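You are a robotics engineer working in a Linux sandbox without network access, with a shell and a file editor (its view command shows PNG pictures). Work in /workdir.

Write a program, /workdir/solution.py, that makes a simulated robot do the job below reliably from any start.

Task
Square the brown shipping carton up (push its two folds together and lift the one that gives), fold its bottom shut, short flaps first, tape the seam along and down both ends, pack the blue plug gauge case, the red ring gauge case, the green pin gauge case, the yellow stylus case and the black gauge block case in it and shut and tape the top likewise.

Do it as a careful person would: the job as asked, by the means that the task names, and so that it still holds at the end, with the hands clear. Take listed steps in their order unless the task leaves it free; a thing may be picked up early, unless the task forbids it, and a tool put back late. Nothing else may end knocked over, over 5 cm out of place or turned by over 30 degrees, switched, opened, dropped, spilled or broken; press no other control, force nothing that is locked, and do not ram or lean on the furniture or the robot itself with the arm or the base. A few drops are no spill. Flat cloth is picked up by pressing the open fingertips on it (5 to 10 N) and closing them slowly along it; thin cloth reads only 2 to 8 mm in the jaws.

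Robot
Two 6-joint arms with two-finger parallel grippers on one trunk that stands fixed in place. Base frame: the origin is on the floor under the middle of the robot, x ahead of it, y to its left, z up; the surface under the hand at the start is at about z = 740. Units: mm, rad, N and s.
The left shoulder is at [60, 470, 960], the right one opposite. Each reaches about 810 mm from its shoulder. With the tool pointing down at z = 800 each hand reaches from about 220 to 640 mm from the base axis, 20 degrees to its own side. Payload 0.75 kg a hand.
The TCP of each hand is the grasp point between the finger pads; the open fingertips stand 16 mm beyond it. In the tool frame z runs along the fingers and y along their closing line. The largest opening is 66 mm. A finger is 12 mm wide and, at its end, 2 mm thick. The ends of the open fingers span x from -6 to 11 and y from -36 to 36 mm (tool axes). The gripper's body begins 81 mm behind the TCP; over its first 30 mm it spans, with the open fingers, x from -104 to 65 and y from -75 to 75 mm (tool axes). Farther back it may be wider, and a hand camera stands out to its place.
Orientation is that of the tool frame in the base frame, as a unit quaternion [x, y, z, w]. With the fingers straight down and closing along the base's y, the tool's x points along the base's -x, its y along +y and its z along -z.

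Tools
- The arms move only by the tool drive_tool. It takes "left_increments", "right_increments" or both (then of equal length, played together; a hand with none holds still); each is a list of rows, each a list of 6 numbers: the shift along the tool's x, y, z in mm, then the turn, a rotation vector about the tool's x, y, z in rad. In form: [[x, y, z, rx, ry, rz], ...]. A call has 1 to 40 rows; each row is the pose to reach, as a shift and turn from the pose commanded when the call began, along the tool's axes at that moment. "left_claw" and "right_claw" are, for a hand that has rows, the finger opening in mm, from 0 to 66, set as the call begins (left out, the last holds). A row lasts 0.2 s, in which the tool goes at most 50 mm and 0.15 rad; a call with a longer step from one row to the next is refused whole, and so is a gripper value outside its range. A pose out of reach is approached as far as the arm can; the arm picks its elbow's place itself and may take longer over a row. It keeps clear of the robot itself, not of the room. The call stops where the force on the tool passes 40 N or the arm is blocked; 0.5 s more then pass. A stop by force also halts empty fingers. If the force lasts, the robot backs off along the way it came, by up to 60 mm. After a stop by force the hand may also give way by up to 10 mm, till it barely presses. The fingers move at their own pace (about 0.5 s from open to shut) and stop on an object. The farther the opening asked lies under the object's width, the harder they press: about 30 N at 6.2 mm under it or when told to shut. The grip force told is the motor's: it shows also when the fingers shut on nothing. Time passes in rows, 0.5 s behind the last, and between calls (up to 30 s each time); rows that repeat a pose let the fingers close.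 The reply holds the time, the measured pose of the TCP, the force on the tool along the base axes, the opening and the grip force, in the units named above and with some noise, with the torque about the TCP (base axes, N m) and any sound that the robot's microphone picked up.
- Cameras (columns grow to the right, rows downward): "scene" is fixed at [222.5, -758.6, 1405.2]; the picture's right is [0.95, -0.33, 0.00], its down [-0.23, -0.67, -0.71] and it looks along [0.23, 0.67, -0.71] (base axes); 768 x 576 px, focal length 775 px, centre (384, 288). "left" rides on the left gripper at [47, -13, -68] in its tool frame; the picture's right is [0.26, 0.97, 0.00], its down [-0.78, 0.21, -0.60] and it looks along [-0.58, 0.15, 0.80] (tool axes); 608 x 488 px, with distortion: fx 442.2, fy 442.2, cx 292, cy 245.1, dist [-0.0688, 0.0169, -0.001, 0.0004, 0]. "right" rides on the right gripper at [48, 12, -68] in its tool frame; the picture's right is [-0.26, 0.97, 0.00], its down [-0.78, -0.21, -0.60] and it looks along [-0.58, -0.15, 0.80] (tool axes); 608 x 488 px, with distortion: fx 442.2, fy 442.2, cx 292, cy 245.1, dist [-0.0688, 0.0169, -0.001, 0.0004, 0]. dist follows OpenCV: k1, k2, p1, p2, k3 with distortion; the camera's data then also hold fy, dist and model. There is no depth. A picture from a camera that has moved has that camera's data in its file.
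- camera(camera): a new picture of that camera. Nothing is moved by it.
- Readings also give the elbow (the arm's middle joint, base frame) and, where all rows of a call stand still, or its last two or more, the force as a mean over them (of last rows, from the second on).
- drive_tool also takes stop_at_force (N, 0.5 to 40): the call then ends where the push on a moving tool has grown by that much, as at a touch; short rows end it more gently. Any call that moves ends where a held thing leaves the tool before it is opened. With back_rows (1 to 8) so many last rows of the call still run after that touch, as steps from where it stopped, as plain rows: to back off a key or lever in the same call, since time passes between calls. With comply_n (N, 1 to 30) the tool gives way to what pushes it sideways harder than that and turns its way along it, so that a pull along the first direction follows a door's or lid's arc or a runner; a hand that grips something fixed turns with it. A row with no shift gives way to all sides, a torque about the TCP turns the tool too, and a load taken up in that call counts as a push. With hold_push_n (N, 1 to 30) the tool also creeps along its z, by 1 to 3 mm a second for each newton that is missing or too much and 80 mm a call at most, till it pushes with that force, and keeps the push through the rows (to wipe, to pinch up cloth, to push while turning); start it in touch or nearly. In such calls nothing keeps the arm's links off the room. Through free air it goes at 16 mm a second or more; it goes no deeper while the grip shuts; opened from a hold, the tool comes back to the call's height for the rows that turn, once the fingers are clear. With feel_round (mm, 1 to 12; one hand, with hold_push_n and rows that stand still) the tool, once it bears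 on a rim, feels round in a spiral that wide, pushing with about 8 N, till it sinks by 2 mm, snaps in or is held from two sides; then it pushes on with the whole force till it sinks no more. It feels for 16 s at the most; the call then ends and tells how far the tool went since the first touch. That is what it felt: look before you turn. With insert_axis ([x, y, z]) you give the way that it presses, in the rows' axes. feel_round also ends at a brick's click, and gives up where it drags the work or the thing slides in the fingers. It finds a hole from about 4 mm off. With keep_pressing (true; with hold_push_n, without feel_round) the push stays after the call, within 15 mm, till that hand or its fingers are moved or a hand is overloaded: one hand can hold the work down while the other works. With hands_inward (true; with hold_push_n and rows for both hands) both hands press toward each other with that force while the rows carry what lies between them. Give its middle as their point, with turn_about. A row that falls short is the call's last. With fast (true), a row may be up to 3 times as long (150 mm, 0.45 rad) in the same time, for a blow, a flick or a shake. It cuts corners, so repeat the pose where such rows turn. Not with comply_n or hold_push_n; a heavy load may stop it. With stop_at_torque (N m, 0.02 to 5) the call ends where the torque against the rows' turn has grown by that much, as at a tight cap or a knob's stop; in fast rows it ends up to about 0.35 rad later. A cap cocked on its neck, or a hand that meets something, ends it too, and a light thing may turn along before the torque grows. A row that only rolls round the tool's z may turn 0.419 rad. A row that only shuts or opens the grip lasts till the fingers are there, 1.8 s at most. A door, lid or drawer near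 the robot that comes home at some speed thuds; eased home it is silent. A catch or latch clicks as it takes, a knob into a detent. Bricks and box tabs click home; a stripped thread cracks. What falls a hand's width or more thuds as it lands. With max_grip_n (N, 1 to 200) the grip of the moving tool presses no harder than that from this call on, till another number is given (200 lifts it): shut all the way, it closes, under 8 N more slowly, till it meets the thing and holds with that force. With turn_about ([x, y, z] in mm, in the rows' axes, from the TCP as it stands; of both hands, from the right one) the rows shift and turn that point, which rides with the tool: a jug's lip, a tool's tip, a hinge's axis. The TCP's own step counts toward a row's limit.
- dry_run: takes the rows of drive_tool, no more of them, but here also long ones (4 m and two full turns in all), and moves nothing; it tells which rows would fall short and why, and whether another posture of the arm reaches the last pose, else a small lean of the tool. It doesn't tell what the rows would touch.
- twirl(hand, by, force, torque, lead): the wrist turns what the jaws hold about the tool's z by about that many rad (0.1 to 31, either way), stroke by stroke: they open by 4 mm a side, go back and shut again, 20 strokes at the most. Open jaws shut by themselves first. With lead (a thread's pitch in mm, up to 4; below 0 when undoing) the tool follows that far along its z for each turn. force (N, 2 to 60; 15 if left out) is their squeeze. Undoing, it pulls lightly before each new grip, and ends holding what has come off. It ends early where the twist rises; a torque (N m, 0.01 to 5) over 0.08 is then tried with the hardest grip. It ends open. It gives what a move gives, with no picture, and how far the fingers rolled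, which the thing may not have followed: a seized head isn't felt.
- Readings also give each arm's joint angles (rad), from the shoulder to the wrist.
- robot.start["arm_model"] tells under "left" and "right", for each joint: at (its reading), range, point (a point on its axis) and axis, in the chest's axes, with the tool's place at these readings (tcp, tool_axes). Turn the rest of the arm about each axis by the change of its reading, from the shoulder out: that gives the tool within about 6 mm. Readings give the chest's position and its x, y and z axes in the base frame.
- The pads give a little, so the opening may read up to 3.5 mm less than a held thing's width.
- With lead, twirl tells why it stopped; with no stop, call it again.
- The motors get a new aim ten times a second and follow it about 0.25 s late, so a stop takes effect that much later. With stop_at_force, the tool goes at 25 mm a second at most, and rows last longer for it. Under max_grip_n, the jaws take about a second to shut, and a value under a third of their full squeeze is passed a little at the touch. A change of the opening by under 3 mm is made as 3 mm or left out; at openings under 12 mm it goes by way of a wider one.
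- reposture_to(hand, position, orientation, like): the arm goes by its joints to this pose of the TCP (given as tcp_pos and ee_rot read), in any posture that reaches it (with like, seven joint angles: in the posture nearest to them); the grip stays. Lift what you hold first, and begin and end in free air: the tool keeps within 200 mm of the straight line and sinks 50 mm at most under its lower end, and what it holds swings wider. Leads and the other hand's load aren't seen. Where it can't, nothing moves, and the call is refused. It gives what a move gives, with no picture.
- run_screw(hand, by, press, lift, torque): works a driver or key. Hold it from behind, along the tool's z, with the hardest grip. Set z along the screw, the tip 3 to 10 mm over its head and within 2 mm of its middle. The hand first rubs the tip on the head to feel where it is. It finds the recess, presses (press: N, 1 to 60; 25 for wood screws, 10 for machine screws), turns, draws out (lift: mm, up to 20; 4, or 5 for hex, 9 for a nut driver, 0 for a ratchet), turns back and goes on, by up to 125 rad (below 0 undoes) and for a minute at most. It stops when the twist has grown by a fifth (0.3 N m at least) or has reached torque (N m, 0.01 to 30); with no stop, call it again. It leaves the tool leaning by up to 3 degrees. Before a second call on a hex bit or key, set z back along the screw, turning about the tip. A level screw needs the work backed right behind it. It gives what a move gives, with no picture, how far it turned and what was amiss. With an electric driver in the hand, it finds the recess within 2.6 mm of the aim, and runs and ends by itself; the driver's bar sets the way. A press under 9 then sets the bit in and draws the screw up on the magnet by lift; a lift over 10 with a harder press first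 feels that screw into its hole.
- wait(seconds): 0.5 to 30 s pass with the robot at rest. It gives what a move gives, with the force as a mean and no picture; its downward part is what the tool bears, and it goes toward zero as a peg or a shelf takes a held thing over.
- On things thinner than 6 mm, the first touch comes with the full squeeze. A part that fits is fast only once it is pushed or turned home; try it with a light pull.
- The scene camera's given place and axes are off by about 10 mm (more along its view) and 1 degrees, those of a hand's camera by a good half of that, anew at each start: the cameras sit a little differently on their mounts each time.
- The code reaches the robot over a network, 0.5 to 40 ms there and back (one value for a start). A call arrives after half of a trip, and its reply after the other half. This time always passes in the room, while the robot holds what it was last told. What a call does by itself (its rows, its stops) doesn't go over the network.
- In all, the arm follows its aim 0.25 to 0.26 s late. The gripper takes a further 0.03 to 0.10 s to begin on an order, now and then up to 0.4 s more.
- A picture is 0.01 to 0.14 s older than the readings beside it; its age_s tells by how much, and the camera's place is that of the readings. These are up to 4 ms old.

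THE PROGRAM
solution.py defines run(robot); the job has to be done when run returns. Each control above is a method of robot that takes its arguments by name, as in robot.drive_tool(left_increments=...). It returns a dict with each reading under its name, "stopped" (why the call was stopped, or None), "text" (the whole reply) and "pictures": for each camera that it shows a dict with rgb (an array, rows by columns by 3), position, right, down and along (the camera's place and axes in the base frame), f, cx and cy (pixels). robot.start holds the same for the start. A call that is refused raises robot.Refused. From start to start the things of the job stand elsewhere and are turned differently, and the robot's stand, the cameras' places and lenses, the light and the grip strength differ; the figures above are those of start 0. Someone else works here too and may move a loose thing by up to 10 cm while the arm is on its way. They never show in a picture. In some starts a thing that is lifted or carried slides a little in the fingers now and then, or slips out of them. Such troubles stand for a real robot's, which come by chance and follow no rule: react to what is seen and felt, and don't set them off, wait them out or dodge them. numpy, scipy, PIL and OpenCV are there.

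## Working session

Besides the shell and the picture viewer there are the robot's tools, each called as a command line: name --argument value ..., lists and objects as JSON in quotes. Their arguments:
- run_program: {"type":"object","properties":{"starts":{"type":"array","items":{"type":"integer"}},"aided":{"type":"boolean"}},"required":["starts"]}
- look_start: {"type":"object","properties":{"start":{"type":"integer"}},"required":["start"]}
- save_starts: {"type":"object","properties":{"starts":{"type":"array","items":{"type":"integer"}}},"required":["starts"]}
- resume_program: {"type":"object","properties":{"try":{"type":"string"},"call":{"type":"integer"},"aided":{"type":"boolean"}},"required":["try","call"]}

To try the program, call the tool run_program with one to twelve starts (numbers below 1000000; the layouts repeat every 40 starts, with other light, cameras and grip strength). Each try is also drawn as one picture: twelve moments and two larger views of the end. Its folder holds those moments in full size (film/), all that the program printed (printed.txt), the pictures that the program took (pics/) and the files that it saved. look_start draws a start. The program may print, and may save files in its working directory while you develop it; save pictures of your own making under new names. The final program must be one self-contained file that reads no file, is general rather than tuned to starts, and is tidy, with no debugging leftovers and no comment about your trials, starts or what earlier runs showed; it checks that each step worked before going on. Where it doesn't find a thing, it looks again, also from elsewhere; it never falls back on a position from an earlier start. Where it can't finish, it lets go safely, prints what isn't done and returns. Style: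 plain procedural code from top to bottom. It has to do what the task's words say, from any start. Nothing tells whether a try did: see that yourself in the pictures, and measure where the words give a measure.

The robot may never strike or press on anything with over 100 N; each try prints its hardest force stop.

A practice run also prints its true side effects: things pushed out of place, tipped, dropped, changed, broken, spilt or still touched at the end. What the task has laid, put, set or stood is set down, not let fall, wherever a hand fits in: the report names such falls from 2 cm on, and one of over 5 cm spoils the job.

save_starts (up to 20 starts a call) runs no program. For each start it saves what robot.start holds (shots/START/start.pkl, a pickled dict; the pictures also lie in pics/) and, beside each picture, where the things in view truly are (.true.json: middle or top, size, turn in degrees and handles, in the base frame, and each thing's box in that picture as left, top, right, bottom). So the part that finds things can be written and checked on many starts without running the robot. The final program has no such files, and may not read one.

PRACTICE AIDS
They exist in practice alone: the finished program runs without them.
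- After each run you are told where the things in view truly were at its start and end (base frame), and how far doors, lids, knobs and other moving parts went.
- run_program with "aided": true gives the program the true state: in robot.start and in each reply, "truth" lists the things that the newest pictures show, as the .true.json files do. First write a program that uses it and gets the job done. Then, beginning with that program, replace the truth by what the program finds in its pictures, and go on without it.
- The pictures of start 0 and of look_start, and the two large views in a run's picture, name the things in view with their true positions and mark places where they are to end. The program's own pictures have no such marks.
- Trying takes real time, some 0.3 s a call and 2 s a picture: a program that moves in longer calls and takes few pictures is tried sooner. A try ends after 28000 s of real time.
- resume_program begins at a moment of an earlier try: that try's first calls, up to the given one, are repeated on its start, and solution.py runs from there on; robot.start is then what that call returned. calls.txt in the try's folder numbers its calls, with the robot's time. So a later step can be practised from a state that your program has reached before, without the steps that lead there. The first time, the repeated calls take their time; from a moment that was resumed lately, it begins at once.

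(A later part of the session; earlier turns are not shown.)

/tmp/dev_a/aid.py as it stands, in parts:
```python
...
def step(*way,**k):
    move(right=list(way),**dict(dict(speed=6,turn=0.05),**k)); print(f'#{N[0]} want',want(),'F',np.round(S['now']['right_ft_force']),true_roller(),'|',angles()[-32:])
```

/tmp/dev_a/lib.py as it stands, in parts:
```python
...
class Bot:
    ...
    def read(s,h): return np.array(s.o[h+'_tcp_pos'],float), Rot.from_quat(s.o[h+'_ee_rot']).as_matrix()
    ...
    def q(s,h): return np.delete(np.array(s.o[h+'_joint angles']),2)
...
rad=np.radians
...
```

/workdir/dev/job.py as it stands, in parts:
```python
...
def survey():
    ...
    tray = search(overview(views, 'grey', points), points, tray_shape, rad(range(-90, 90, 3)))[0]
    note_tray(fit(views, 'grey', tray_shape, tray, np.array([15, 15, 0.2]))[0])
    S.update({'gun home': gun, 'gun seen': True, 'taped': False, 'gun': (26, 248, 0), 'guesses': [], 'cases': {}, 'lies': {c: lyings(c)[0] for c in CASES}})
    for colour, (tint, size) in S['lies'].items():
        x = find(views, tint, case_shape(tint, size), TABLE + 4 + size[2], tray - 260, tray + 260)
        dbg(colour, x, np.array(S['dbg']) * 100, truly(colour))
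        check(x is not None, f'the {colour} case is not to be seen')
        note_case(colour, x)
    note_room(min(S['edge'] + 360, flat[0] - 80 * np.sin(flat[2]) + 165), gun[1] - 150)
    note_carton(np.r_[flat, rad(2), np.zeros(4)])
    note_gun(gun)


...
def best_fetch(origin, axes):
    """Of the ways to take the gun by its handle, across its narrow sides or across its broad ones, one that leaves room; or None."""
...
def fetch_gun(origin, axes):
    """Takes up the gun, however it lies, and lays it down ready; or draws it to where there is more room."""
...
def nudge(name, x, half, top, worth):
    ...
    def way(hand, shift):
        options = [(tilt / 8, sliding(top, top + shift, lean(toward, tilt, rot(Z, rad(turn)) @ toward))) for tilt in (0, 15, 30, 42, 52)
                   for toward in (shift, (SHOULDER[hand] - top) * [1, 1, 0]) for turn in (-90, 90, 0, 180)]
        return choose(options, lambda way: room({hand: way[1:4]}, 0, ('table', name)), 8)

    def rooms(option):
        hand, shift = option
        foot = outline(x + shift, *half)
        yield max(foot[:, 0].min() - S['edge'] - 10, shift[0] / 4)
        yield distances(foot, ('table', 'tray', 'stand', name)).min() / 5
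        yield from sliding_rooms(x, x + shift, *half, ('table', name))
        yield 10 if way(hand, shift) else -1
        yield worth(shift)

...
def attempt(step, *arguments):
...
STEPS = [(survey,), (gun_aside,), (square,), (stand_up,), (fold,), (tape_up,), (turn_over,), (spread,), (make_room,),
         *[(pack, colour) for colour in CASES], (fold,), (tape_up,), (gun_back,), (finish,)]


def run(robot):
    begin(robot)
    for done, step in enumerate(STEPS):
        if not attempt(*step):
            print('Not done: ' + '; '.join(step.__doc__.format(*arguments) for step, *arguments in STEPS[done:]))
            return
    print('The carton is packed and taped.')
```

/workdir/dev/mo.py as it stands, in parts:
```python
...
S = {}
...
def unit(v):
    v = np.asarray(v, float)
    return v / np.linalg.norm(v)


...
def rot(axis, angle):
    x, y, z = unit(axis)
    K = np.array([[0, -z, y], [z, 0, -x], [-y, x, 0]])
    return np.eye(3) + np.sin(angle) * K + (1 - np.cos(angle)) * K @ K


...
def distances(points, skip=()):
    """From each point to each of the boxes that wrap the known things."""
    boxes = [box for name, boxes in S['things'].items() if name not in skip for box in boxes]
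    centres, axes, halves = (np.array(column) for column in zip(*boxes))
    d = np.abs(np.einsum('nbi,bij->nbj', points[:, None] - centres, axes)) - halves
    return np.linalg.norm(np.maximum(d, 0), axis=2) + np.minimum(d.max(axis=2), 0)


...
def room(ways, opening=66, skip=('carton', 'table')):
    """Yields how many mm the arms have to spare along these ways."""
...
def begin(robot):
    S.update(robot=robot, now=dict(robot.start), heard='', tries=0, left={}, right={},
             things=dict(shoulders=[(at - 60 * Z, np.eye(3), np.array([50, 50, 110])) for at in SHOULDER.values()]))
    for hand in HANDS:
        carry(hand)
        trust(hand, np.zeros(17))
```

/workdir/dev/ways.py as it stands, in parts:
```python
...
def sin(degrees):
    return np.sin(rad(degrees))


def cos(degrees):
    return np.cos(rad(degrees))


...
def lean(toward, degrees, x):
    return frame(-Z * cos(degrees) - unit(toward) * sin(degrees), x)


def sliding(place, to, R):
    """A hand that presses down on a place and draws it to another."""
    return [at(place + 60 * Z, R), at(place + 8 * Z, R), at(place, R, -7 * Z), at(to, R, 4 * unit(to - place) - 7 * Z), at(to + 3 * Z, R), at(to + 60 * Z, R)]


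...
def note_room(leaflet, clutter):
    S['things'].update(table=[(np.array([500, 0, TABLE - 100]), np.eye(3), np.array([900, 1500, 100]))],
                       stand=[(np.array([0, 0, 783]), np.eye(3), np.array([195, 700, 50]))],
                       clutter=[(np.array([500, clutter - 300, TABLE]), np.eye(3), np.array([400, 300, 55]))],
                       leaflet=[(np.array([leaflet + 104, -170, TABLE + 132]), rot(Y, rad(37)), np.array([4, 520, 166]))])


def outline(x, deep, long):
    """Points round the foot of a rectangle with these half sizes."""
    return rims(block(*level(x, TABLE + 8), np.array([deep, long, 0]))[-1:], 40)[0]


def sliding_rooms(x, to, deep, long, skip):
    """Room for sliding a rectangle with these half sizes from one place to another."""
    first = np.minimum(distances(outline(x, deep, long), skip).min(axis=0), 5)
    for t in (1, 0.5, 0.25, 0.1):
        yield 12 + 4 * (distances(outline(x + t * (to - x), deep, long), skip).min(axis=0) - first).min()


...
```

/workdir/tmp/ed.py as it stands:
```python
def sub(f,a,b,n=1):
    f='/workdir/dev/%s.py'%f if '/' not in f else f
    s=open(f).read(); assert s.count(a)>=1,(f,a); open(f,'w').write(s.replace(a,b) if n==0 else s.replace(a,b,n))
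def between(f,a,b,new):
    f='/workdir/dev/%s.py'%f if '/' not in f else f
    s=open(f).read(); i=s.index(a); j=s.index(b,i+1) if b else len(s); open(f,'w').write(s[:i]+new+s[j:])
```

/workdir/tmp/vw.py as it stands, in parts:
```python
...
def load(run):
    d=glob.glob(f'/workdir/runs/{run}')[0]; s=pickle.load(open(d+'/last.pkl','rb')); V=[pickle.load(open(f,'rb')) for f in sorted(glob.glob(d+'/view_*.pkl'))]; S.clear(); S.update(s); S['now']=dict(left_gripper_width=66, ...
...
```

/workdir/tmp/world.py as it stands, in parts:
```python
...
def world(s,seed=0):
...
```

View /workdir/runs/074_start868/film.png

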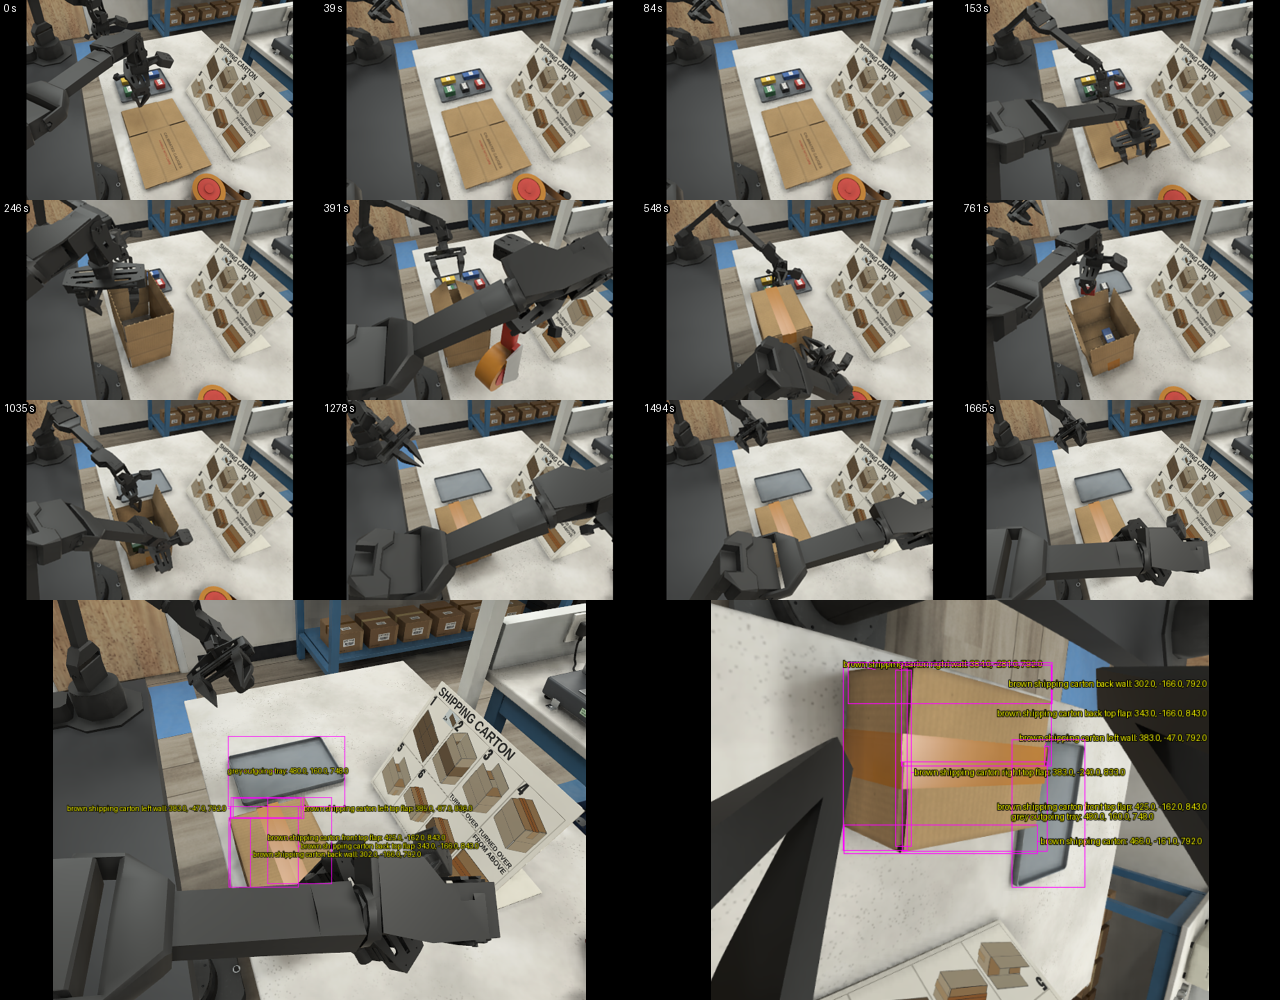

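```bash
cd /workdir; cat tmp/vw.py | head -40; cat dev/hx.py | sed -n 60,116p; ls shots/3 shots/3/pics; cat shots/3/pics/*scene.json
```

```text
import sys,pickle,glob; sys.path.insert(0,'/workdir/dev')
from job import *
np.set_printoptions(precision=2,suppress=True,linewidth=200)
def load(run):
    d=glob.glob(f'/workdir/runs/{run}')[0]; s=pickle.load(open(d+'/last.pkl','rb')); V=[pickle.load(open(f,'rb')) for f in sorted(glob.glob(d+'/view_*.pkl'))]; S.clear(); S.update(s); S['now']=dict(left_gripper_width=66,right_gripper_width=66); return V
def overlay(v,colour,faces,scale=1):
    im=v['rgb'].copy(); m,k=patch(v,colour); im[k==0]=im[k==0]//2+np.uint8([0,0,70])
    im[cv2.morphologyEx(m,cv2.MORPH_GRADIENT,np.ones((2,2)))>0]=(0,255,0)
    for f in np.int32(np.round(project(v,rims(faces)))): cv2.polylines(im,[f],True,(255,0,255),1)
    return im[...,::-1]
def sheet(ims,cols,name='a.png'):
    ims=list(ims)
    while len(ims)%cols: ims.append(np.zeros_like(ims[0]))
    cv2.imwrite(name,np.vstack([np.hstack(ims[i:i+cols]) for i in range(0,len(ims),cols)]))
    try: return _attempt(inner,*a)
    finally: INDEX[0]+=1
job.attempt=attempt; INDEX=[0]; T0=time.time()
def dbg(*a): log('   .',N[0],*[ints(v) if isinstance(v,np.ndarray) else round(v,2) if isinstance(v,float) else v for v in a])
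def dbg_carton(x,q): log(f"   . {N[0]} locate {S['rests on']} {ints(x[:2])} {ints(np.degrees(x[2:]))} q{q:.2f} | {angles()}")
def true_gun():
    t=T.get('red tape gun')
    if not t or t['n']!=N[0]: return 'gun unseen'
    p,R=pose('right'); c,h=np.array(t['centre']),np.array(t['handles'][0])
    d=c-h; y=R[:,1]-(R[:,1]@d)*d/(d@d); d=unit(d); y=unit(y); ang=np.arctan2(17,89)
    a=d*np.cos(ang)-y*np.sin(ang); gy=d*np.sin(ang)+y*np.cos(ang)
    r=c+141*a-52*gy; al=R.T@a
    out=f"roller{ints(r)} sw{np.degrees(np.arctan2(al[0],al[2])):.0f} rock{np.degrees(np.arcsin(-al[1])):.0f}"
    try:
        M,C,_=true_carton(); u=-C[:,0]; out+=f" rel{ints([-(r-M)@u,(r-M)@np.cross(u,Z),r[2]-M[2]-52.3])}"
    except Exception: pass
    return out
EXTRA[0]=lambda: true_gun() if S['right']['load'][0]>1.9 else ''
def gun_truth():
    t=T.get('red tape gun')
    return f"c{ints(t['centre'])} h{ints(t['handles'][0])} yaw{t['yaw']:.0f} tilt{t.get('tilt',0):.0f}"+('' if t['n']==N[0] else ' old') if t else '?'
def dbg_gun(o,A,q): log(f"   . {N[0]} fallen q{q:.2f}",'' if o is None else f"c{ints(o+A@[-35,-9,0])} h{ints(o+A@[-124,-26,0])} z{ints(100*A[:,2])}",'|',gun_truth())
job.dbg_gun=dbg_gun
see.dbg=dbg; job.true_gun=true_gun; job.dbg=dbg; job.dbg_carton=dbg_carton; job.truly=truly; job.ints=ints
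def go(robot,last=99,resume=None,then=None):
    import glob
    OUT[0]=open('trace.txt','w'); robot=Proxy(robot); begin(robot); take(robot.start)
    try:
        if resume:
            f=glob.glob(f'/workdir/runs/{resume[0]}/at_{resume[1]}_*.pkl')[0]; S.update(pickle.load(open(f,'rb')))
            N[0]=resume[1]; INDEX[0]=int(f[:-4].split('_')[-1]); take(robot.start)
        for step in job.STEPS[INDEX[0]:last+1]:
            if not attempt(*step): log('GAVE UP'); return
        pickle.dump(plain(),open(f'at_{N[0]}_{INDEX[0]}.pkl','wb')); log(f'=== end call {N[0]} t={S["now"]["time_s"]:.0f} real {time.time()-T0:.0f}')
        if then: then()
    except Exception as e:
        log('FAILED',traceback.format_exc())
    finally:
        pickle.dump(plain(),open('last.pkl','wb'))
def with_drops(robot,count,span=170,seed=None):
    """practice only: lets the gun go at random moments"""
    rng=np.random.default_rng(seed or int(robot.start['left_tcp_pos'][0]*10)); st=dict(left=count,at=None); drive=robot.drive_tool
    class R:
        start=robot.start; Refused=robot.Refused
        def __getattr__(s,n): return getattr(robot,n)
        def drive_tool(s,**k):
            fs=[f.function for f in inspect.stack(0)]
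            if 'take_gun' in fs and 'locate_gun' not in fs and S['right']['load'][0]>1.9 and st['at'] is None and st['left']: st['at']=S['now']['time_s']+rng.uniform(9,span*(1 if min(S['carton'][[4,6]])<1.5 else 0.55))
            if st['at'] and 'fetch_gun' not in fs and 'recover' not in fs and S['right']['load'][0]>1.9 and 'right_increments' in k and 'right_claw' not in k:
                n=int((st['at']-S['now']['time_s'])/0.2)
                if n<len(k['right_increments']):
                    st.update(at=None,left=st['left']-1); n=max(n,1)
                    drive(**{a:(v[:n] if 'increments' in a else v) for a,v in k.items()}); N[0]+=1
                    drive(right_increments=[[0]*6]*6,right_claw=40); N[0]+=1
                    return dict(drive(right_increments=[[0]*6]*4,right_claw=0),stopped='DROPPED on purpose')
            return drive(**k)
    return R()
shots/3:
pics
start.pkl

shots/3/pics:
000_left.json
000_left.png
000_left.true.json
000_right.json
000_right.png
000_right.true.json
000_scene.json
000_scene.png
000_scene.true.json
{"position": [-103.3, -28.7, 2051.0], "right": [0.0781, -0.9969, 0.0], "down": [-0.9085, -0.0711, -0.4117], "along": [0.4105, 0.0321, -0.9113], "f": 791.3, "cx": 384.0, "cy": 288.0, "age_s": 0.094}
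```

```bash
cd /workdir/tmp; cat > lf.py <<'E'
import json,glob,cv2,numpy as np
ims=[]
for s in range(40):
    c=json.load(open(f'/workdir/shots/{s}/pics/000_scene.json')); im=cv2.imread(f'/workdir/shots/{s}/pics/000_scene.png')
    th={}
    for f in glob.glob(f'/workdir/shots/{s}/pics/*.true.json'):
        for t in json.load(open(f))['things']: th[t['name']]=t
    t=th.get('brown shipping carton'); cy=t['centre'][1]-80; cx=t['centre'][0]
    x,y=np.meshgrid(np.arange(950,250,-5.),cy+np.arange(600,-650,-5.),indexing='ij')
    P=np.dstack([x,y,0*x+742])-c['position']; A=np.array([c['right'],c['down'],c['along']]); q=P@A.T
    u=(q[...,:2]/q[...,2:]*c['f']+[c['cx'],c['cy']]).astype(np.float32)
    o=cv2.remap(im,u[...,0],u[...,1],cv2.INTER_LINEAR)
    for k in (-300,0,300): cv2.line(o,((600-k)//5,0),((600-k)//5,140),(0,0,255),1)
    cv2.putText(o,f'{s} y{cy:.0f}',(2,12),0,0.45,(255,0,255),1); ims.append(o)
cv2.imwrite('a.png',np.vstack([np.hstack(ims[i:i+5]) for i in range(0,40,5)]))
E
python3 lf.py
```

```text
Traceback (most recent call last):
  File "/workdir/tmp/lf.py", line 8, in <module>
    t=th.get('brown shipping carton'); cy=t['centre'][1]-80; cx=t['centre'][0]
                                          ~^^^^^^^^^^
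TypeError: 'NoneType' object is not subscriptable
```

View /workdir/tmp/a.png

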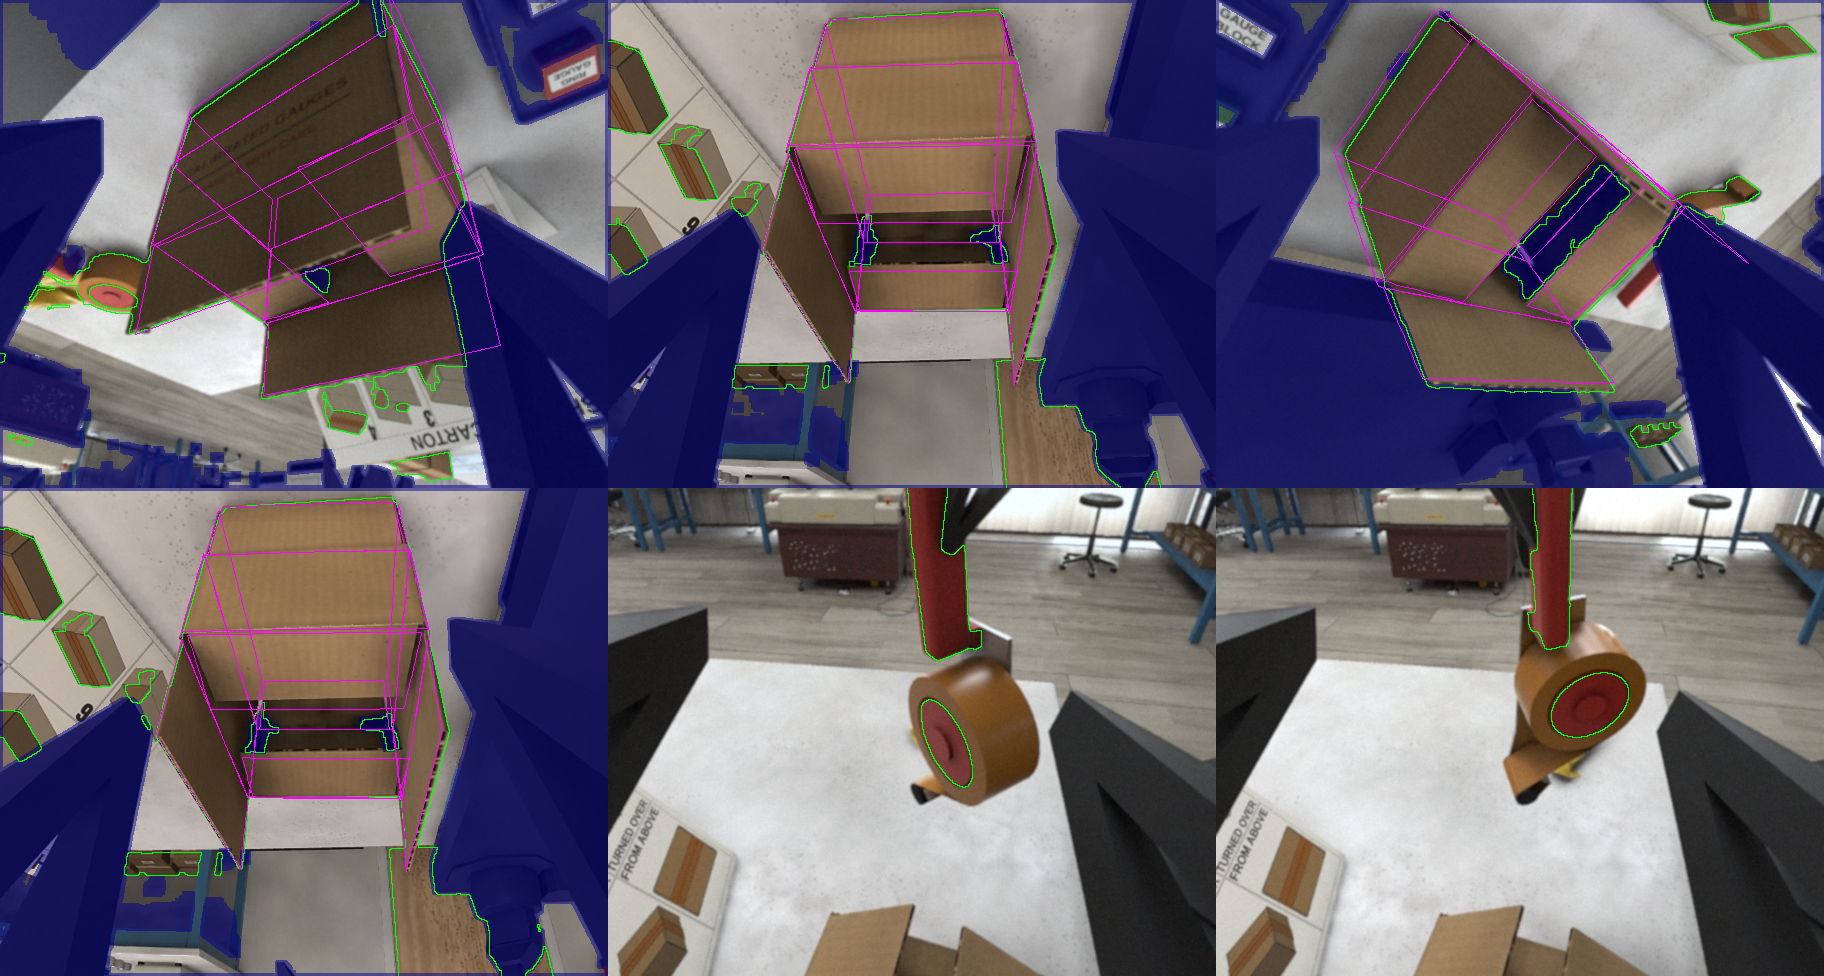

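```bash
cd /workdir/tmp; sed -n 1,30p mock.py | cut -c1-220
```

```text
"""kinematic dry run of the whole job over the saved layouts"""
from world import *
import mo,job,see,inspect,time,traceback
from job import *
LOG=[]
def stack(): return [f.function for f in inspect.stack(0)]
class Mock:
    start={}
    class Refused(Exception): pass
    def __init__(s): s.t=0
    def rep(s):
        o={}
        for h in HANDS:
            p,R=goal(h); o[h+'_tcp_pos']=p; o[h+'_ee_rot']=Rotation.from_matrix(R).as_quat(); o[h+'_joint angles']=[0]*7
        return dict(o,stopped=None,heard='snap' if any(f.function=='listen' and f.frame.f_locals['speed']==15 for f in inspect.stack(0)) else 'rip '*9,time_s=s.t)
    def drive_tool(s,**k):
        o=s.rep(); s.t+=0.5+0.2*max(len(k.get(h+'_increments',[])) for h in HANDS)
        for h in HANDS:
            if h+'_claw' in k:
                w=k[h+'_claw']
                if w==0:
                    fs=stack()
                    if 'travel' not in fs: w=22 if 'grip_gun' in fs else (30 if [f.frame.f_locals for f in inspect.stack(0) if f.function=='fetch_gun'][0]['grip'][0]>45 else 22) if 'fetch_gun' in fs and 'slide' not in fs
                    if w==45 and 'take_case' in fs: L=[f.frame.f_locals for f in inspect.stack(0) if f.function=='take_case'][0]; w=L['size'][1-round(L['grip'][0]/90)%2]
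                o[h+'_gripper_width']=w
        return o
    def wait(s,seconds): s.t+=seconds; return s.rep()
    def reposture_to(s,**k): return s.rep()
def run(s,seed=0,verbose=False,noise=1):
    x=world(s,seed); rb=S['robot']=Mock(); rng=np.random.default_rng(seed+s); LOG.clear()
```

```bash
cd /workdir/tmp; cat world.py | cut -c1-220 | head -30
```

```text
import sys,pickle; sys.path.insert(0,'/workdir/dev')
from ways import *
from lib import carton_truth
np.set_printoptions(precision=2,suppress=True,linewidth=200)
K=pickle.load(open('/workdir/tmp/layouts.pkl','rb'))
class Rb: start={}
def world(s,seed=0):
    begin(Rb); S['gun']=(26,253,0); T=K[s]; rng=np.random.default_rng(s+100*seed)
    S['now'].update(left_gripper_width=66,right_gripper_width=66)
    C,R,th=carton_truth(list(T.values())); u=-R[:,0]; w=R[:,1]
    x=np.r_[(C-80*u)[:2],np.arctan2(w[1],w[0]),rad(2),np.zeros(4)]
    S['edge']=C[0]-200; note_room(C[0]+165,C[1]-500); S["flaps"]=np.zeros((2,4)); S['rests on']='side'; S['cases']={}; S['lies']={c:lyings(c)[0] for c in CASES}
    for c in CASES:
        t=[t for k,t in T.items() if k.startswith(c) and 'case' in k][0]
        S['cases'][c]=np.r_[t['centre'][:2],rad(t['yaw']+(90 if c!='black' else 0))]
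    if 'grey outgoing tray' in T: t=T['grey outgoing tray']; tr=np.r_[t['centre'][:2],rad(t['yaw']+90)]
    else:
        b=S['cases']['black']; A=rot(Z,b[2]+np.pi/2); tr=np.r_[b[:2]+A[:2,1]*40,b[2]+np.pi/2]
    S['tray']=tr; note_tray(tr); [note_case(c,S['cases'][c]) for c in CASES]
    if 'red tape gun' in T:
        t=T['red tape gun']; g=np.r_[(t['centre']+rot(Z,rad(t['yaw']))@[35,9,0])[:2],rad(t['yaw'])]; note_gun(g)
    else:
        while 1:
            a=rad(rng.uniform(-15,15)); g=np.r_[(C+[25,-355,0]+np.r_[rng.uniform(-40,40),rng.uniform(-25,25),0]+rot(Z,a)@[35,9,0])[:2],a]; note_gun(g)
            if distances(outline(x,131,197),[k for k in S['things'] if k!='gun']).min()>4: break
    S['gun place']=g
    return x
```

```bash
cd /workdir/tmp; cat > lf.py <<'E'
from world import *
import json,glob,cv2
ims=[]
for s in range(40):
    c=json.load(open(f'/workdir/shots/{s}/pics/000_scene.json')); im=cv2.imread(f'/workdir/shots/{s}/pics/000_scene.png')
    f=world(s); cy=f[1]+80*np.cos(f[2])
    x,y=np.meshgrid(S['edge']+np.arange(750,50,-5.),cy+np.arange(600,-650,-5.),indexing='ij')
    P=np.dstack([x,y,0*x+742])-c['position']; A=np.array([c['right'],c['down'],c['along']]); q=P@A.T
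    u=(q[...,:2]/q[...,2:]*c['f']+[c['cx'],c['cy']]).astype(np.float32)
    o=cv2.remap(im,u[...,0],u[...,1],cv2.INTER_LINEAR)
    for k in (-300,0,300): cv2.line(o,((600-k)//5,0),((600-k)//5,140),(0,0,255),1)
    cv2.putText(o,f'{s} y{cy:.0f}',(2,12),0,0.45,(255,0,255),1); ims.append(o)
cv2.imwrite('a.png',np.vstack([np.hstack(ims[i:i+5]) for i in range(0,40,5)]))
E
python3 lf.py
```

```text
(no output)
```

View /workdir/tmp/a.png

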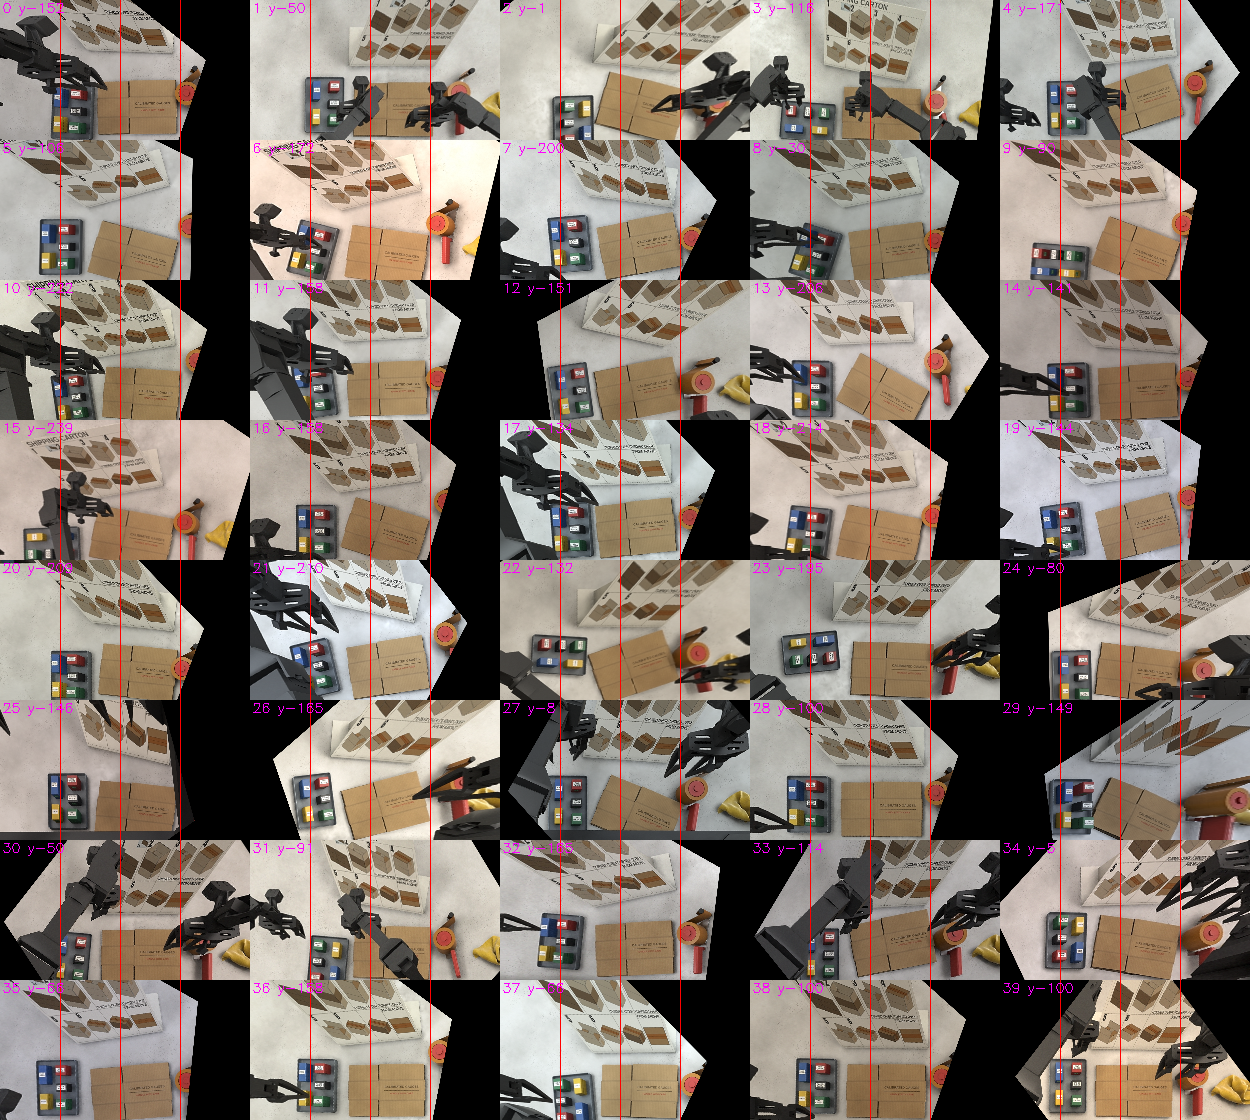

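```bash
cd /workdir/tmp; python3 - <<'E'
from ed import *
sub('ways',"""leaflet=[(np.array([leaflet + 104, -170, TABLE + 132]), rot(Y, rad(37)), np.array([4, 520, 166]))])""",
"""leaflet=[(np.r_[leaflet, TABLE] + [104, 0, 132], rot(Y, rad(37)), np.array([4, 350, 166]))])""")
sub('job',"""note_room(min(S['edge'] + 360, flat[0] - 80 * np.sin(flat[2]) + 165), gun[1] - 150)""",
"""note_room((min(S['edge'] + 360, flat[0] - 80 * np.sin(flat[2]) + 165), flat[1] + 55), gun[1] - 150)""")
sub('/workdir/tmp/world.py',"note_room(C[0]+165,C[1]-500)","note_room((C[0]+165,C[1]-25),C[1]-500)")
between('job',"def run(robot):",None,'''def run(robot):
    begin(robot)
    steps = list(STEPS)
    while steps and attempt(*steps[0]):
        steps.pop(0)
    if not attempt(finish):
        steps.append((finish,))
    print('Not done: ' + '; '.join(step.__doc__.format(*arguments) for step, *arguments in steps) if steps else 'The carton is packed and taped.')
''')
sub('job',"(gun_back,), (finish,)]","(gun_back,)]")
sub('hx',"job.STEPS[INDEX[0]:last+1]","(job.STEPS+[(job.finish,)])[INDEX[0]:last+1]")
E
grep -n "note_room\|STEPS" *.py | cut -c1-160; cat gf.py | cut -c1-200 | head -50
```

```text
built.py:940:def note_room(leaflet, clutter):
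built.py:1130:    note_room(min(S['edge'] + 360, flat[0] - 80 * np.sin(flat[2]) + 165), gun[1] - 150)
built.py:1710:STEPS = [(survey,), (gun_aside,), (square,), (stand_up,), (fold,), (tape_up,), (turn_over,), (spread,), (make_room,),
built.py:1716:    for done, step in enumerate(STEPS):
built.py:1718:            print('Not done: ' + '; '.join(step.__doc__.format(*arguments) for step, *arguments in STEPS[done:]))
gf.py:16:    steps=job.STEPS; rng=np.random.default_rng(s); job.STEPS=steps[:5] if s%2 else steps[:15]; r=run(s); job.STEPS=steps
mock.py:53:    for i,(step,*a) in enumerate(job.STEPS[1:],1):
mv.py:5:    steps=job.STEPS; job.STEPS=steps[:9]; r=run(s); job.STEPS=steps
world.py:12:    S['edge']=C[0]-200; note_room((C[0]+165,C[1]-25),C[1]-500); S["flaps"]=np.zeros((2,4)); S['rests on']='side'; S['cases']={}; S['lies']={c:lyings
"""random falls of the gun: can it be fetched?"""
from mock import *
import copy
def fallen(rng,kind):
    c=S['carton']; w,u=sides(c)
    for _ in range(3000):
        yaw=rng.uniform(-np.pi,np.pi); p=np.r_[c[:2],0]+[rng.uniform(-200,120),rng.uniform(-420,-130) if rng.uniform()<.8 else rng.uniform(-130,260),0]
        roll={'up':0,'down':np.pi,'edge':rng.choice([-1,1])*np.pi/2,'lean':rng.uniform(-3,3)}[kind]; pitch=rng.uniform(.2,1.) if kind=='lean' else 0
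        A=rot(Z,yaw)@rot(Y,pitch)@rot(X,roll); P=gun_parts()[0]@A.T; p[2]=TABLE+3-P[:,2].min()
        if kind in('up','down'): p[2]=TABLE+29
        d=distances(p+P,('table','gun','tray')).min(); inside=np.all(np.abs(sides(c)[:,:2]@(p[:2]-c[:2]))<[80,115])
        dh=distances(p+gun_parts()[0][60:76]@A.T,('table','gun','tray')).min()
        if d>1 and not inside and p[0]>S['edge']+10 and (kind!='lean' or dh<8): return p,A
    return None,None
def trial(s,n):
    steps=job.STEPS; rng=np.random.default_rng(s); job.STEPS=steps[:5] if s%2 else steps[:15]; r=run(s); job.STEPS=steps
    if 'ok' not in r: print(r); return
    note_carton(np.r_[S['carton'][:4],rad([90]*4)]); S['guesses']=S['guesses'][:1]; job.park(*HANDS)
    base={k:copy.deepcopy(v) for k,v in S.items() if k!='robot'}
    for i in range(n):
        S.update(copy.deepcopy(base)); kind=['up','up','down','edge','lean','lean'][i%6]; o,A=fallen(rng,kind)
        if o is None: continue
        LOG.clear(); t0=time.time(); o0=o; res='LOOP'
        try:
            for k in range(4):
                wrap_gun(o,A); S.pop('lost',None); views=[]; hands=round_carton(o[:2])[0][1]
                for _ in range(4): views=job.look(hands,'gun',o+A@[-50,-15,0],380,55,views)
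                job.fetch_gun(o,A)
                if 'lost' not in S: res='ok'; break
                o=S['things']['gun'][0][0]
        except Trouble as e: res='FAIL '+str(e)+str([f'{f.name}:{f.lineno}' for f in traceback.extract_tb(e.__traceback__)[1:] if f.filename.endswith('job.py') and f.name!='check'])
        print(s,kind,np.round(o0),np.round(A[:,0],1),np.round(A[:,2],1),np.round(S['carton'][:2]),res,LOG,round(time.time()-t0),flush=True)
for s in sys.argv[1:]: trial(int(s),6)
```

```bash
cd /workdir/tmp; nproc; (python3 mock.py $(seq 0 12) > mock.log &) ; (python3 mock.py $(seq 13 25) > mock3.log &) ; (python3 mock.py $(seq 26 39) > mock2.log &); cat > f868.py <<'E'
from vw import *
import job
load('074_start868')
class R: start={}
S['robot']=R; S['tries']=1
S['things']['leaflet']=[(np.array([S['things']['leaflet'][0][0][0],-180+55,TABLE+132]),rot(Y,rad(37)),np.array([4,350,166]))]
o,A,_=S['things']['gun'][0]; print(o,A, S['things']['clutter'], S['gun home'])
job.park=lambda *a:None; job.slide=lambda **w:print('slide',[p[0].round() for p in list(w.values())[0]], list(w.values())[0][0][1][:,2]); job.dbg=print
for k in range(5):
    if job.best_fetch(o,A): print('fetchable',job.best_fetch(o,A)); break
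    job.fetch_gun(o,A); o=S['things']['gun'][0][0]; print(o)
E
time python3 f868.py 2>&1 | tail -20
```

```text
2
[ 767.41 -653.84  767.99] [[-0.47 -0.88 -0.03]
 [-0.88  0.47 -0.02]
 [ 0.03  0.02 -1.  ]] [(array([ 500.  , -915.36,  740.  ]), array([[1., 0., 0.],
       [0., 1., 0.],
       [0., 0., 1.]]), array([400, 300,  55]))] [ 522.58 -465.36    0.  ]
fetch None
Traceback (most recent call last):
  File "/workdir/tmp/f868.py", line 11, in <module>
    job.fetch_gun(o,A); o=S['things']['gun'][0][0]; print(o)
    ~~~~~~~~~~~~~^^^^^
  File "/workdir/dev/job.py", line 485, in fetch_gun
    shift = nudge('gun', x, (150, 55), top, lambda shift: 10 if best_fetch(origin + shift, axes) else shift @ unit(S['gun home'] - x) / 40)
  File "/workdir/dev/job.py", line 738, in nudge
    check(plan, 'no hand has room to draw it aside')
    ~~~~~^^^^^^^^^^^^^^^^^^^^^^^^^^^^^^^^^^^^^^^^^^^
  File "/workdir/dev/mo.py", line 29, in check
    raise Trouble(complaint)
mo.Trouble: no hand has room to draw it aside
real	0m1.891s
user	0m0.777s
sys	0m0.096s
```

```bash
cd /workdir/tmp; python3 - <<'E'
from ed import *
sub('job',"lambda way: room({hand: way[1:4]}, 0, ('table', name)), 8)","lambda way: room({hand: way[1:4]}, 0, ('table', 'clutter', name)), 8)")
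E
time python3 f868.py 2>&1 | tail -20
```

```text
[ 767.41 -653.84  767.99] [[-0.47 -0.88 -0.03]
 [-0.88  0.47 -0.02]
 [ 0.03  0.02 -1.  ]] [(array([ 500.  , -915.36,  740.  ]), array([[1., 0., 0.],
       [0., 1., 0.],
       [0., 0., 1.]]), array([400, 300,  55]))] [ 522.58 -465.36    0.  ]
fetch None
Traceback (most recent call last):
  File "/workdir/tmp/f868.py", line 11, in <module>
    job.fetch_gun(o,A); o=S['things']['gun'][0][0]; print(o)
    ~~~~~~~~~~~~~^^^^^
  File "/workdir/dev/job.py", line 485, in fetch_gun
    shift = nudge('gun', x, (150, 55), top, lambda shift: 10 if best_fetch(origin + shift, axes) else shift @ unit(S['gun home'] - x) / 40)
  File "/workdir/dev/job.py", line 738, in nudge
    check(plan, 'no hand has room to draw it aside')
    ~~~~~^^^^^^^^^^^^^^^^^^^^^^^^^^^^^^^^^^^^^^^^^^^
  File "/workdir/dev/mo.py", line 29, in check
    raise Trouble(complaint)
mo.Trouble: no hand has room to draw it aside
real	0m1.736s
user	0m0.764s
sys	0m0.099s
```

```bash
cd /workdir/tmp; cat > f868b.py <<'E'
exec(open('f868.py').read().split("for k in range")[0])
x=np.r_[(o - A @ [35, 9, 0])[:2], np.arctan2(A[1, 0], A[0, 0])]; top=o+Z*29; half=(150,55); name='gun'
for far in (25,50,120):
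  for a in rad([120,150,180]):
    shift=rot(Z,a)@X*far; foot=outline(x+shift,*half)
    best=max((min(room({'right':sliding(top, top + shift, lean(toward, tilt, rot(Z, rad(turn)) @ toward))[1:4]}, 0, ('table','clutter', name))),tilt,turn) for tilt in (0,15,30,42,52,62) for toward in (shift,(SHOULDER['right']-top)*[1,1,0]) for turn in (-90,90,0,180))
    print(far,np.degrees(a).round(), round(distances(foot, ('table', 'tray', 'stand', name)).min()/5,1), np.round(list(sliding_rooms(x,x+shift,*half,('table',name)))), np.round(best), round(shift@unit(S['gun home']-x)/40,1))
E
python3 f868b.py | tail -9
```

```text
25 120.0 -9.4 [12. 12. 12. 12.] [  7.  42. -90.] 0.5
25 150.0 -9.4 [12. 12. 12. 12.] [ 12.  62. 180.] 0.6
25 180.0 -9.4 [12. 12. 12. 12.] [ 12.  52. 180.] 0.5
50 120.0 -9.4 [12. 12. 12. 12.] [  7.  42. -90.] 1.1
50 150.0 -9.4 [12. 12. 12. 12.] [ 12.  62. 180.] 1.2
50 180.0 -9.4 [12. 12. 12. 12.] [ 10.  62. -90.] 1.1
120 120.0 -9.4 [12. 12. 12. 12.] [  7.  42. -90.] 2.6
120 150.0 -9.4 [12. 12. 12. 12.] [ 12.  62. 180.] 3.0
120 180.0 -9.4 [12. 12. 12. 12.] [12. 52. 90.] 2.6
```

```bash
cd /workdir/tmp; python3 - <<'E'
from ed import *
sub('job',"yield distances(foot, ('table', 'tray', 'stand', name)).min() / 5","yield distances(foot, ('table', 'tray', 'stand', 'clutter', name)).min() / 5")
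E
time python3 f868.py 2>&1 | tail -20; sleep 200; cat mock.log mock3.log mock2.log | cut -c1-170
```

```text
fetch None
nudge right [-21.65  12.5    0.  ]
slide [array([ 757., -653.,  871.]), array([ 757., -653.,  819.]), array([ 757., -653.,  811.]), array([ 735., -641.,  811.]), array([ 735., -641.,  814.]), array([ 735., -641.,  871.])] [ 0.65 -0.17 -0.74]
[ 745.76 -641.34  767.99]
fetch None
nudge right [-21.65  12.5    0.  ]
slide [array([ 735., -638.,  871.]), array([ 735., -638.,  819.]), array([ 735., -638.,  811.]), array([ 714., -625.,  811.]), array([ 714., -625.,  814.]), array([ 714., -625.,  871.])] [ 0.58 -0.33 -0.74]
[ 724.11 -628.84  767.99]
fetch None
nudge right [-21.65  12.5    0.  ]
slide [array([ 716., -627.,  873.]), array([ 716., -627.,  821.]), array([ 716., -627.,  813.]), array([ 695., -614.,  813.]), array([ 695., -614.,  816.]), array([ 695., -614.,  873.])] [ 0.43 -0.25 -0.87]
[ 702.46 -616.34  767.99]
fetch None
nudge right [-21.65  12.5    0.  ]
slide [array([ 695., -614.,  873.]), array([ 695., -614.,  821.]), array([ 695., -614.,  813.]), array([ 673., -602.,  813.]), array([ 673., -602.,  816.]), array([ 673., -602.,  873.])] [ 0.43 -0.25 -0.87]
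[ 680.81 -603.84  767.99]
fetch None
nudge right [-21.65  12.5    0.  ]
slide [array([ 676., -604.,  874.]), array([ 676., -604.,  822.]), array([ 676., -604.,  814.]), array([ 655., -591.,  814.]), array([ 655., -591.,  817.]), array([ 655., -591.,  874.])] [ 0.22 -0.13 -0.97]
[ 659.16 -591.34  767.99]
0 ok T1019 cpu63 | gun room 27; gun room 28; plan [15 -40] 0 0 11; plan [0 0] 0 0 11; stand at [385 -165] 0; gun room 28; az95 el32 m-3; az95 el32 m-3; gun room 28; aside
1 ok T1138 cpu19 | gun room 33; gun room 22; plan [-90 -60] 0 0 13; plan [0 0] 0 0 13; stand at [400 -145] 0; gun room 22; az120 el32 m-9; az95 el19 m-8; gun room 24; asi
2 ok T1190 cpu29 | gun room 24; gun room 21; plan [-105 -60] 24 0 13; plan [0 0] 0 0 13; stand at [400 -100] 0; gun room 21; az95 el19 m-10; az95 el19 m-10; gun room 21; 
3 ok T1096 cpu18 | gun room 15; gun room 18; plan [-75 -20] 0 0 11; plan [0 0] 0 0 11; stand at [385 -165] 0; gun room 18; az95 el19 m-10; az95 el19 m-10; gun room 18; as
4 ok T1111 cpu21 | gun room 26; gun room 22; plan [0 0] 0 0 5; stand at [385 -165] 0; gun room 22; az95 el19 m-10; az95 el19 m-10; gun room 25; aside [0 -90]; gun room 25
5 ok T1117 cpu13 | gun room 10; gun room 15; plan [-60 -40] 0 0 10; plan [0 0] 0 0 10; stand at [385 -165] 0; gun room 15; az95 el19 m-11; az95 el19 m-12; gun room 15; as
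6 ok T1052 cpu15 | gun room 23; gun room 26; plan [0 0] 0 0 10; stand at [385 -165] 0; gun room 26; az96 el32 m-4; az95 el19 m-5; gun room 26; aside [0 0]; gun room 26; a
7 ok T1071 cpu13 | gun room 21; gun room 25; plan [-75 -20] 0 0 11; plan [0 0] 0 0 11; stand at [400 -180] 0; gun room 25; az95 el19 m-10; az95 el19 m-10; gun room 25; as
8 ok T1155 cpu16 | gun room 21; gun room 20; plan [0 -10] 0 0 10; plan [0 0] 0 0 10; stand at [355 -73] 19; gun room 20; az71 el19 m2; az95 el32 m1; gun room 20; aside [0
9 ok T1134 cpu16 | gun room 31; gun room 25; plan [-60 -30] 0 8 13; plan [0 0] 0 8 13; stand at [385 -152] 0; gun room 25; az95 el19 m-12; az95 el32 m-12; gun room 25; as
13 ok T1078 cpu31 | gun room 34; gun room 31; plan [-30 0] 24 8 6; plan [0 0] 0 8 6; stand at [385 -165] 0; gun room 31; az95 el19 m-11; az95 el19 m-10; gun room 31; asid
14 ok T1108 cpu26 | gun room 21; gun room 24; plan [0 0] 0 0 2; stand at [385 -165] 0; gun room 24; az95 el19 m-7; az95 el19 m-7; gun room 24; aside [0 -60]; gun room 24;
15 ok T1037 cpu20 | gun room 20; gun room 26; plan [-15 0] 12 8 8; plan [0 0] 0 8 8; stand at [340 -210] 0; gun room 26; az95 el19 m-15; az95 el19 m-16; gun room 26; asid
16 ok T1110 cpu27 | gun room 25; gun room 27; plan [-60 -20] 12 0 9; plan [0 0] 0 0 9; stand at [385 -165] 0; gun room 27; az95 el19 m-11; az95 el19 m-11; gun room 27; as
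17 ok T1042 cpu14 | gun room 19; gun room 19; plan [0 -20] 0 0 2; plan [0 0] 0 0 2; stand at [385 -165] 0; gun room 19; az96 el32 m-5; az95 el32 m-5; gun room 19; aside [
18 ok T1079 cpu36 | gun room 34; gun room 35; plan [-105 -30] 12 8 11; plan [0 0] 0 8 3; stand at [385 -180] 0; gun room 35; az95 el19 m-13; az95 el19 m-12; gun room 37; 
19 ok T1089 cpu20 | gun room 17; gun room 20; plan [0 0] 0 0 4; stand at [385 -165] 0; gun room 20; az95 el32 m-8; az95 el19 m-8; gun room 20; aside [0 0]; gun room 20; a
20 ok T1018 cpu33 | gun room 20; gun room 24; plan [-90 -10] 0 0 9; plan [0 0] 0 0 9; stand at [385 -180] 6; gun room 24; az95 el19 m-15; az95 el19 m-14; gun room 24; asi
21 ok T999 cpu34 | gun room 24; gun room 24; plan [0 0] 0 0 5; stand at [385 -180] 23; gun room 24; az96 el32 m-2; az95 el32 m-2; gun room 24; aside [0 -120]; gun room 24
22 ok T1118 cpu14 | gun room 22; gun room 25; plan [-30 0] 0 0 9; plan [0 0] 0 0 12; stand at [385 -165] 0; gun room 25; az95 el19 m-11; az95 el19 m-11; gun room 25; asid
26 ok T1070 cpu15 | gun room 2; gun room 22; plan [15 -40] 0 0 12; plan [0 0] 0 0 12; stand at [370 -165] 17; gun room 22; az95 el32 m0; az95 el32 m0; gun room 22; aside 
27 ok T1210 cpu46 | gun room 2; gun room 24; plan [45 -30] 24 0 4; plan [0 0] 0 0 4; stand at [355 -66] 33; gun room 13; az71 el19 m1; az71 el19 m2; gun room 20; aside [0
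28 ok T1122 cpu15 | gun room 11; gun room 12; plan [-15 -20] 0 0 11; plan [0 0] 0 0 11; stand at [385 -160] 0; gun room 12; az95 el19 m-8; az95 el32 m-8; gun room 12; asi
29 ok T1074 cpu17 | gun room 3; gun room 26; plan [30 -50] 12 8 9; plan [0 0] 0 8 10; stand at [385 -165] 0; gun room 26; az95 el32 m-1; az95 el32 m0; gun room 26; aside 
30 ok T1119 cpu15 | gun room 14; gun room 23; plan [0 0] 0 0 4; stand at [385 -87] 0; gun room 23; az95 el32 m-2; az95 el32 m-5; gun room 23; aside [0 0]; gun room 23; az
31 ok T1089 cpu31 | gun room 11; gun room 12; plan [-15 -30] 0 0 10; plan [0 0] 0 0 10; stand at [385 -159] 0; gun room 12; az95 el19 m-6; az95 el19 m-5; gun room 12; asi
32 ok T1033 cpu13 | gun room 8; gun room 26; plan [0 0] 0 0 5; stand at [370 -165] 15; gun room 26; az95 el32 m-1; az95 el32 m0; gun room 26; aside [0 0]; gun room 26; az
33 ok T1087 cpu23 | gun room 13; gun room 15; plan [0 0] 0 0 7; stand at [385 -159] 0; gun room 15; az95 el19 m-11; az95 el32 m-11; gun room 15; aside [0 0]; gun room 15;
34 ok T1180 cpu22 | gun room 21; gun room 17; plan [-45 -50] 12 0 13; plan [0 0] 0 0 13; stand at [370 -91] 5; gun room 17; az95 el32 m-4; az95 el32 m-4; gun room 17; asi
35 ok T1153 cpu15 | gun room 16; gun room 18; plan [-75 -40] 0 0 10; plan [0 0] 0 0 10; stand at [385 -143] 0; gun room 18; az95 el19 m-12; az95 el19 m-11; gun room 18; a
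36 ok T1053 cpu33 | gun room 11; gun room 14; plan [0 0] 0 8 10; stand at [385 -165] 0; gun room 14; az95 el32 m-4; az95 el19 m-4; gun room 14; aside [0 -60]; gun room 14
37 ok T1180 cpu17 | gun room 18; gun room 19; plan [-30 -30] 0 0 10; plan [0 0] 0 0 10; stand at [385 -130] 0; gun room 19; az95 el19 m-13; az95 el19 m-12; gun room 19; a
real	0m35.212s
user	0m17.300s
sys	0m0.103s
```

```bash
cd /workdir/tmp; python3 - <<'E'
from ed import *
sub('job',"shift @ unit(S['gun home'] - x) / 40)","shift @ unit(S['gun home'] - x) / 16)")
E
cat >> f868.py <<'E'
E
time python3 f868.py 2>&1 | grep -v slide | tail -12; cat mock.log mock3.log mock2.log | cut -c1-12 | tr '\n' '|'
```

```text
fetch None
nudge right [-21.65  12.5    0.  ]
[ 685.76 -537.42  767.99]
fetch None
nudge right [-21.65 -12.5    0.  ]
[ 664.11 -549.92  767.99]
fetch None
nudge right [-12.5  -21.65   0.  ]
[ 651.61 -571.57  767.99]
fetch None
nudge right [-12.5  -21.65   0.  ]
[ 639.11 -593.22  767.99]
0 ok T1019 c|1 ok T1138 c|2 ok T1190 c|3 ok T1096 c|4 ok T1111 c|5 ok T1117 c|6 ok T1052 c|7 ok T1071 c|8 ok T1155 c|9 ok T1134 c|10 ok T1000 |11 ok T1028 |13 ok T1078 |14 ok T1108 |15 ok T1037 |16 ok T1110 |17 ok T1042 |18 ok T1079 |19 ok T1089 |20 ok T1018 |21 ok T999 c|22 ok T1118 |23 ok T1091 |24 ok T1076 |26 ok T1070 |27 ok T1210 |28 ok T1122 |29 ok T1074 |30 ok T1119 |31 ok T1089 |32 ok T1033 |33 ok T1087 |34 ok T1180 |35 ok T1153 |36 ok T1053 |37 ok T1180 |38 ok T1098 |
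real	0m22.170s
user	0m11.119s
sys	0m0.049s
```

```bash
cd /workdir/tmp; python3 - <<'E'
from ed import *
sub('job',"shift @ unit(S['gun home'] - x) / 16)","shift @ unit(S['gun home'] - [120, 50, 0] - x) / 16)")
E
time python3 f868.py 2>&1 | grep -v slide | tail -12; cat mock.log mock3.log mock2.log | grep -c ' ok '
```

```text
nudge right [-120.    0.    0.]
[ 647.41 -653.84  767.99]
fetch None
nudge right [-21.65  12.5    0.  ]
[ 625.76 -641.34  767.99]
fetch None
nudge right [-43.3 -25.    0. ]
[ 582.46 -666.34  767.99]
fetch None
nudge right [-120.    0.    0.]
[ 462.46 -666.34  767.99]
fetchable (0, -90, 132)
40
real	0m9.805s
user	0m9.722s
sys	0m0.092s
```

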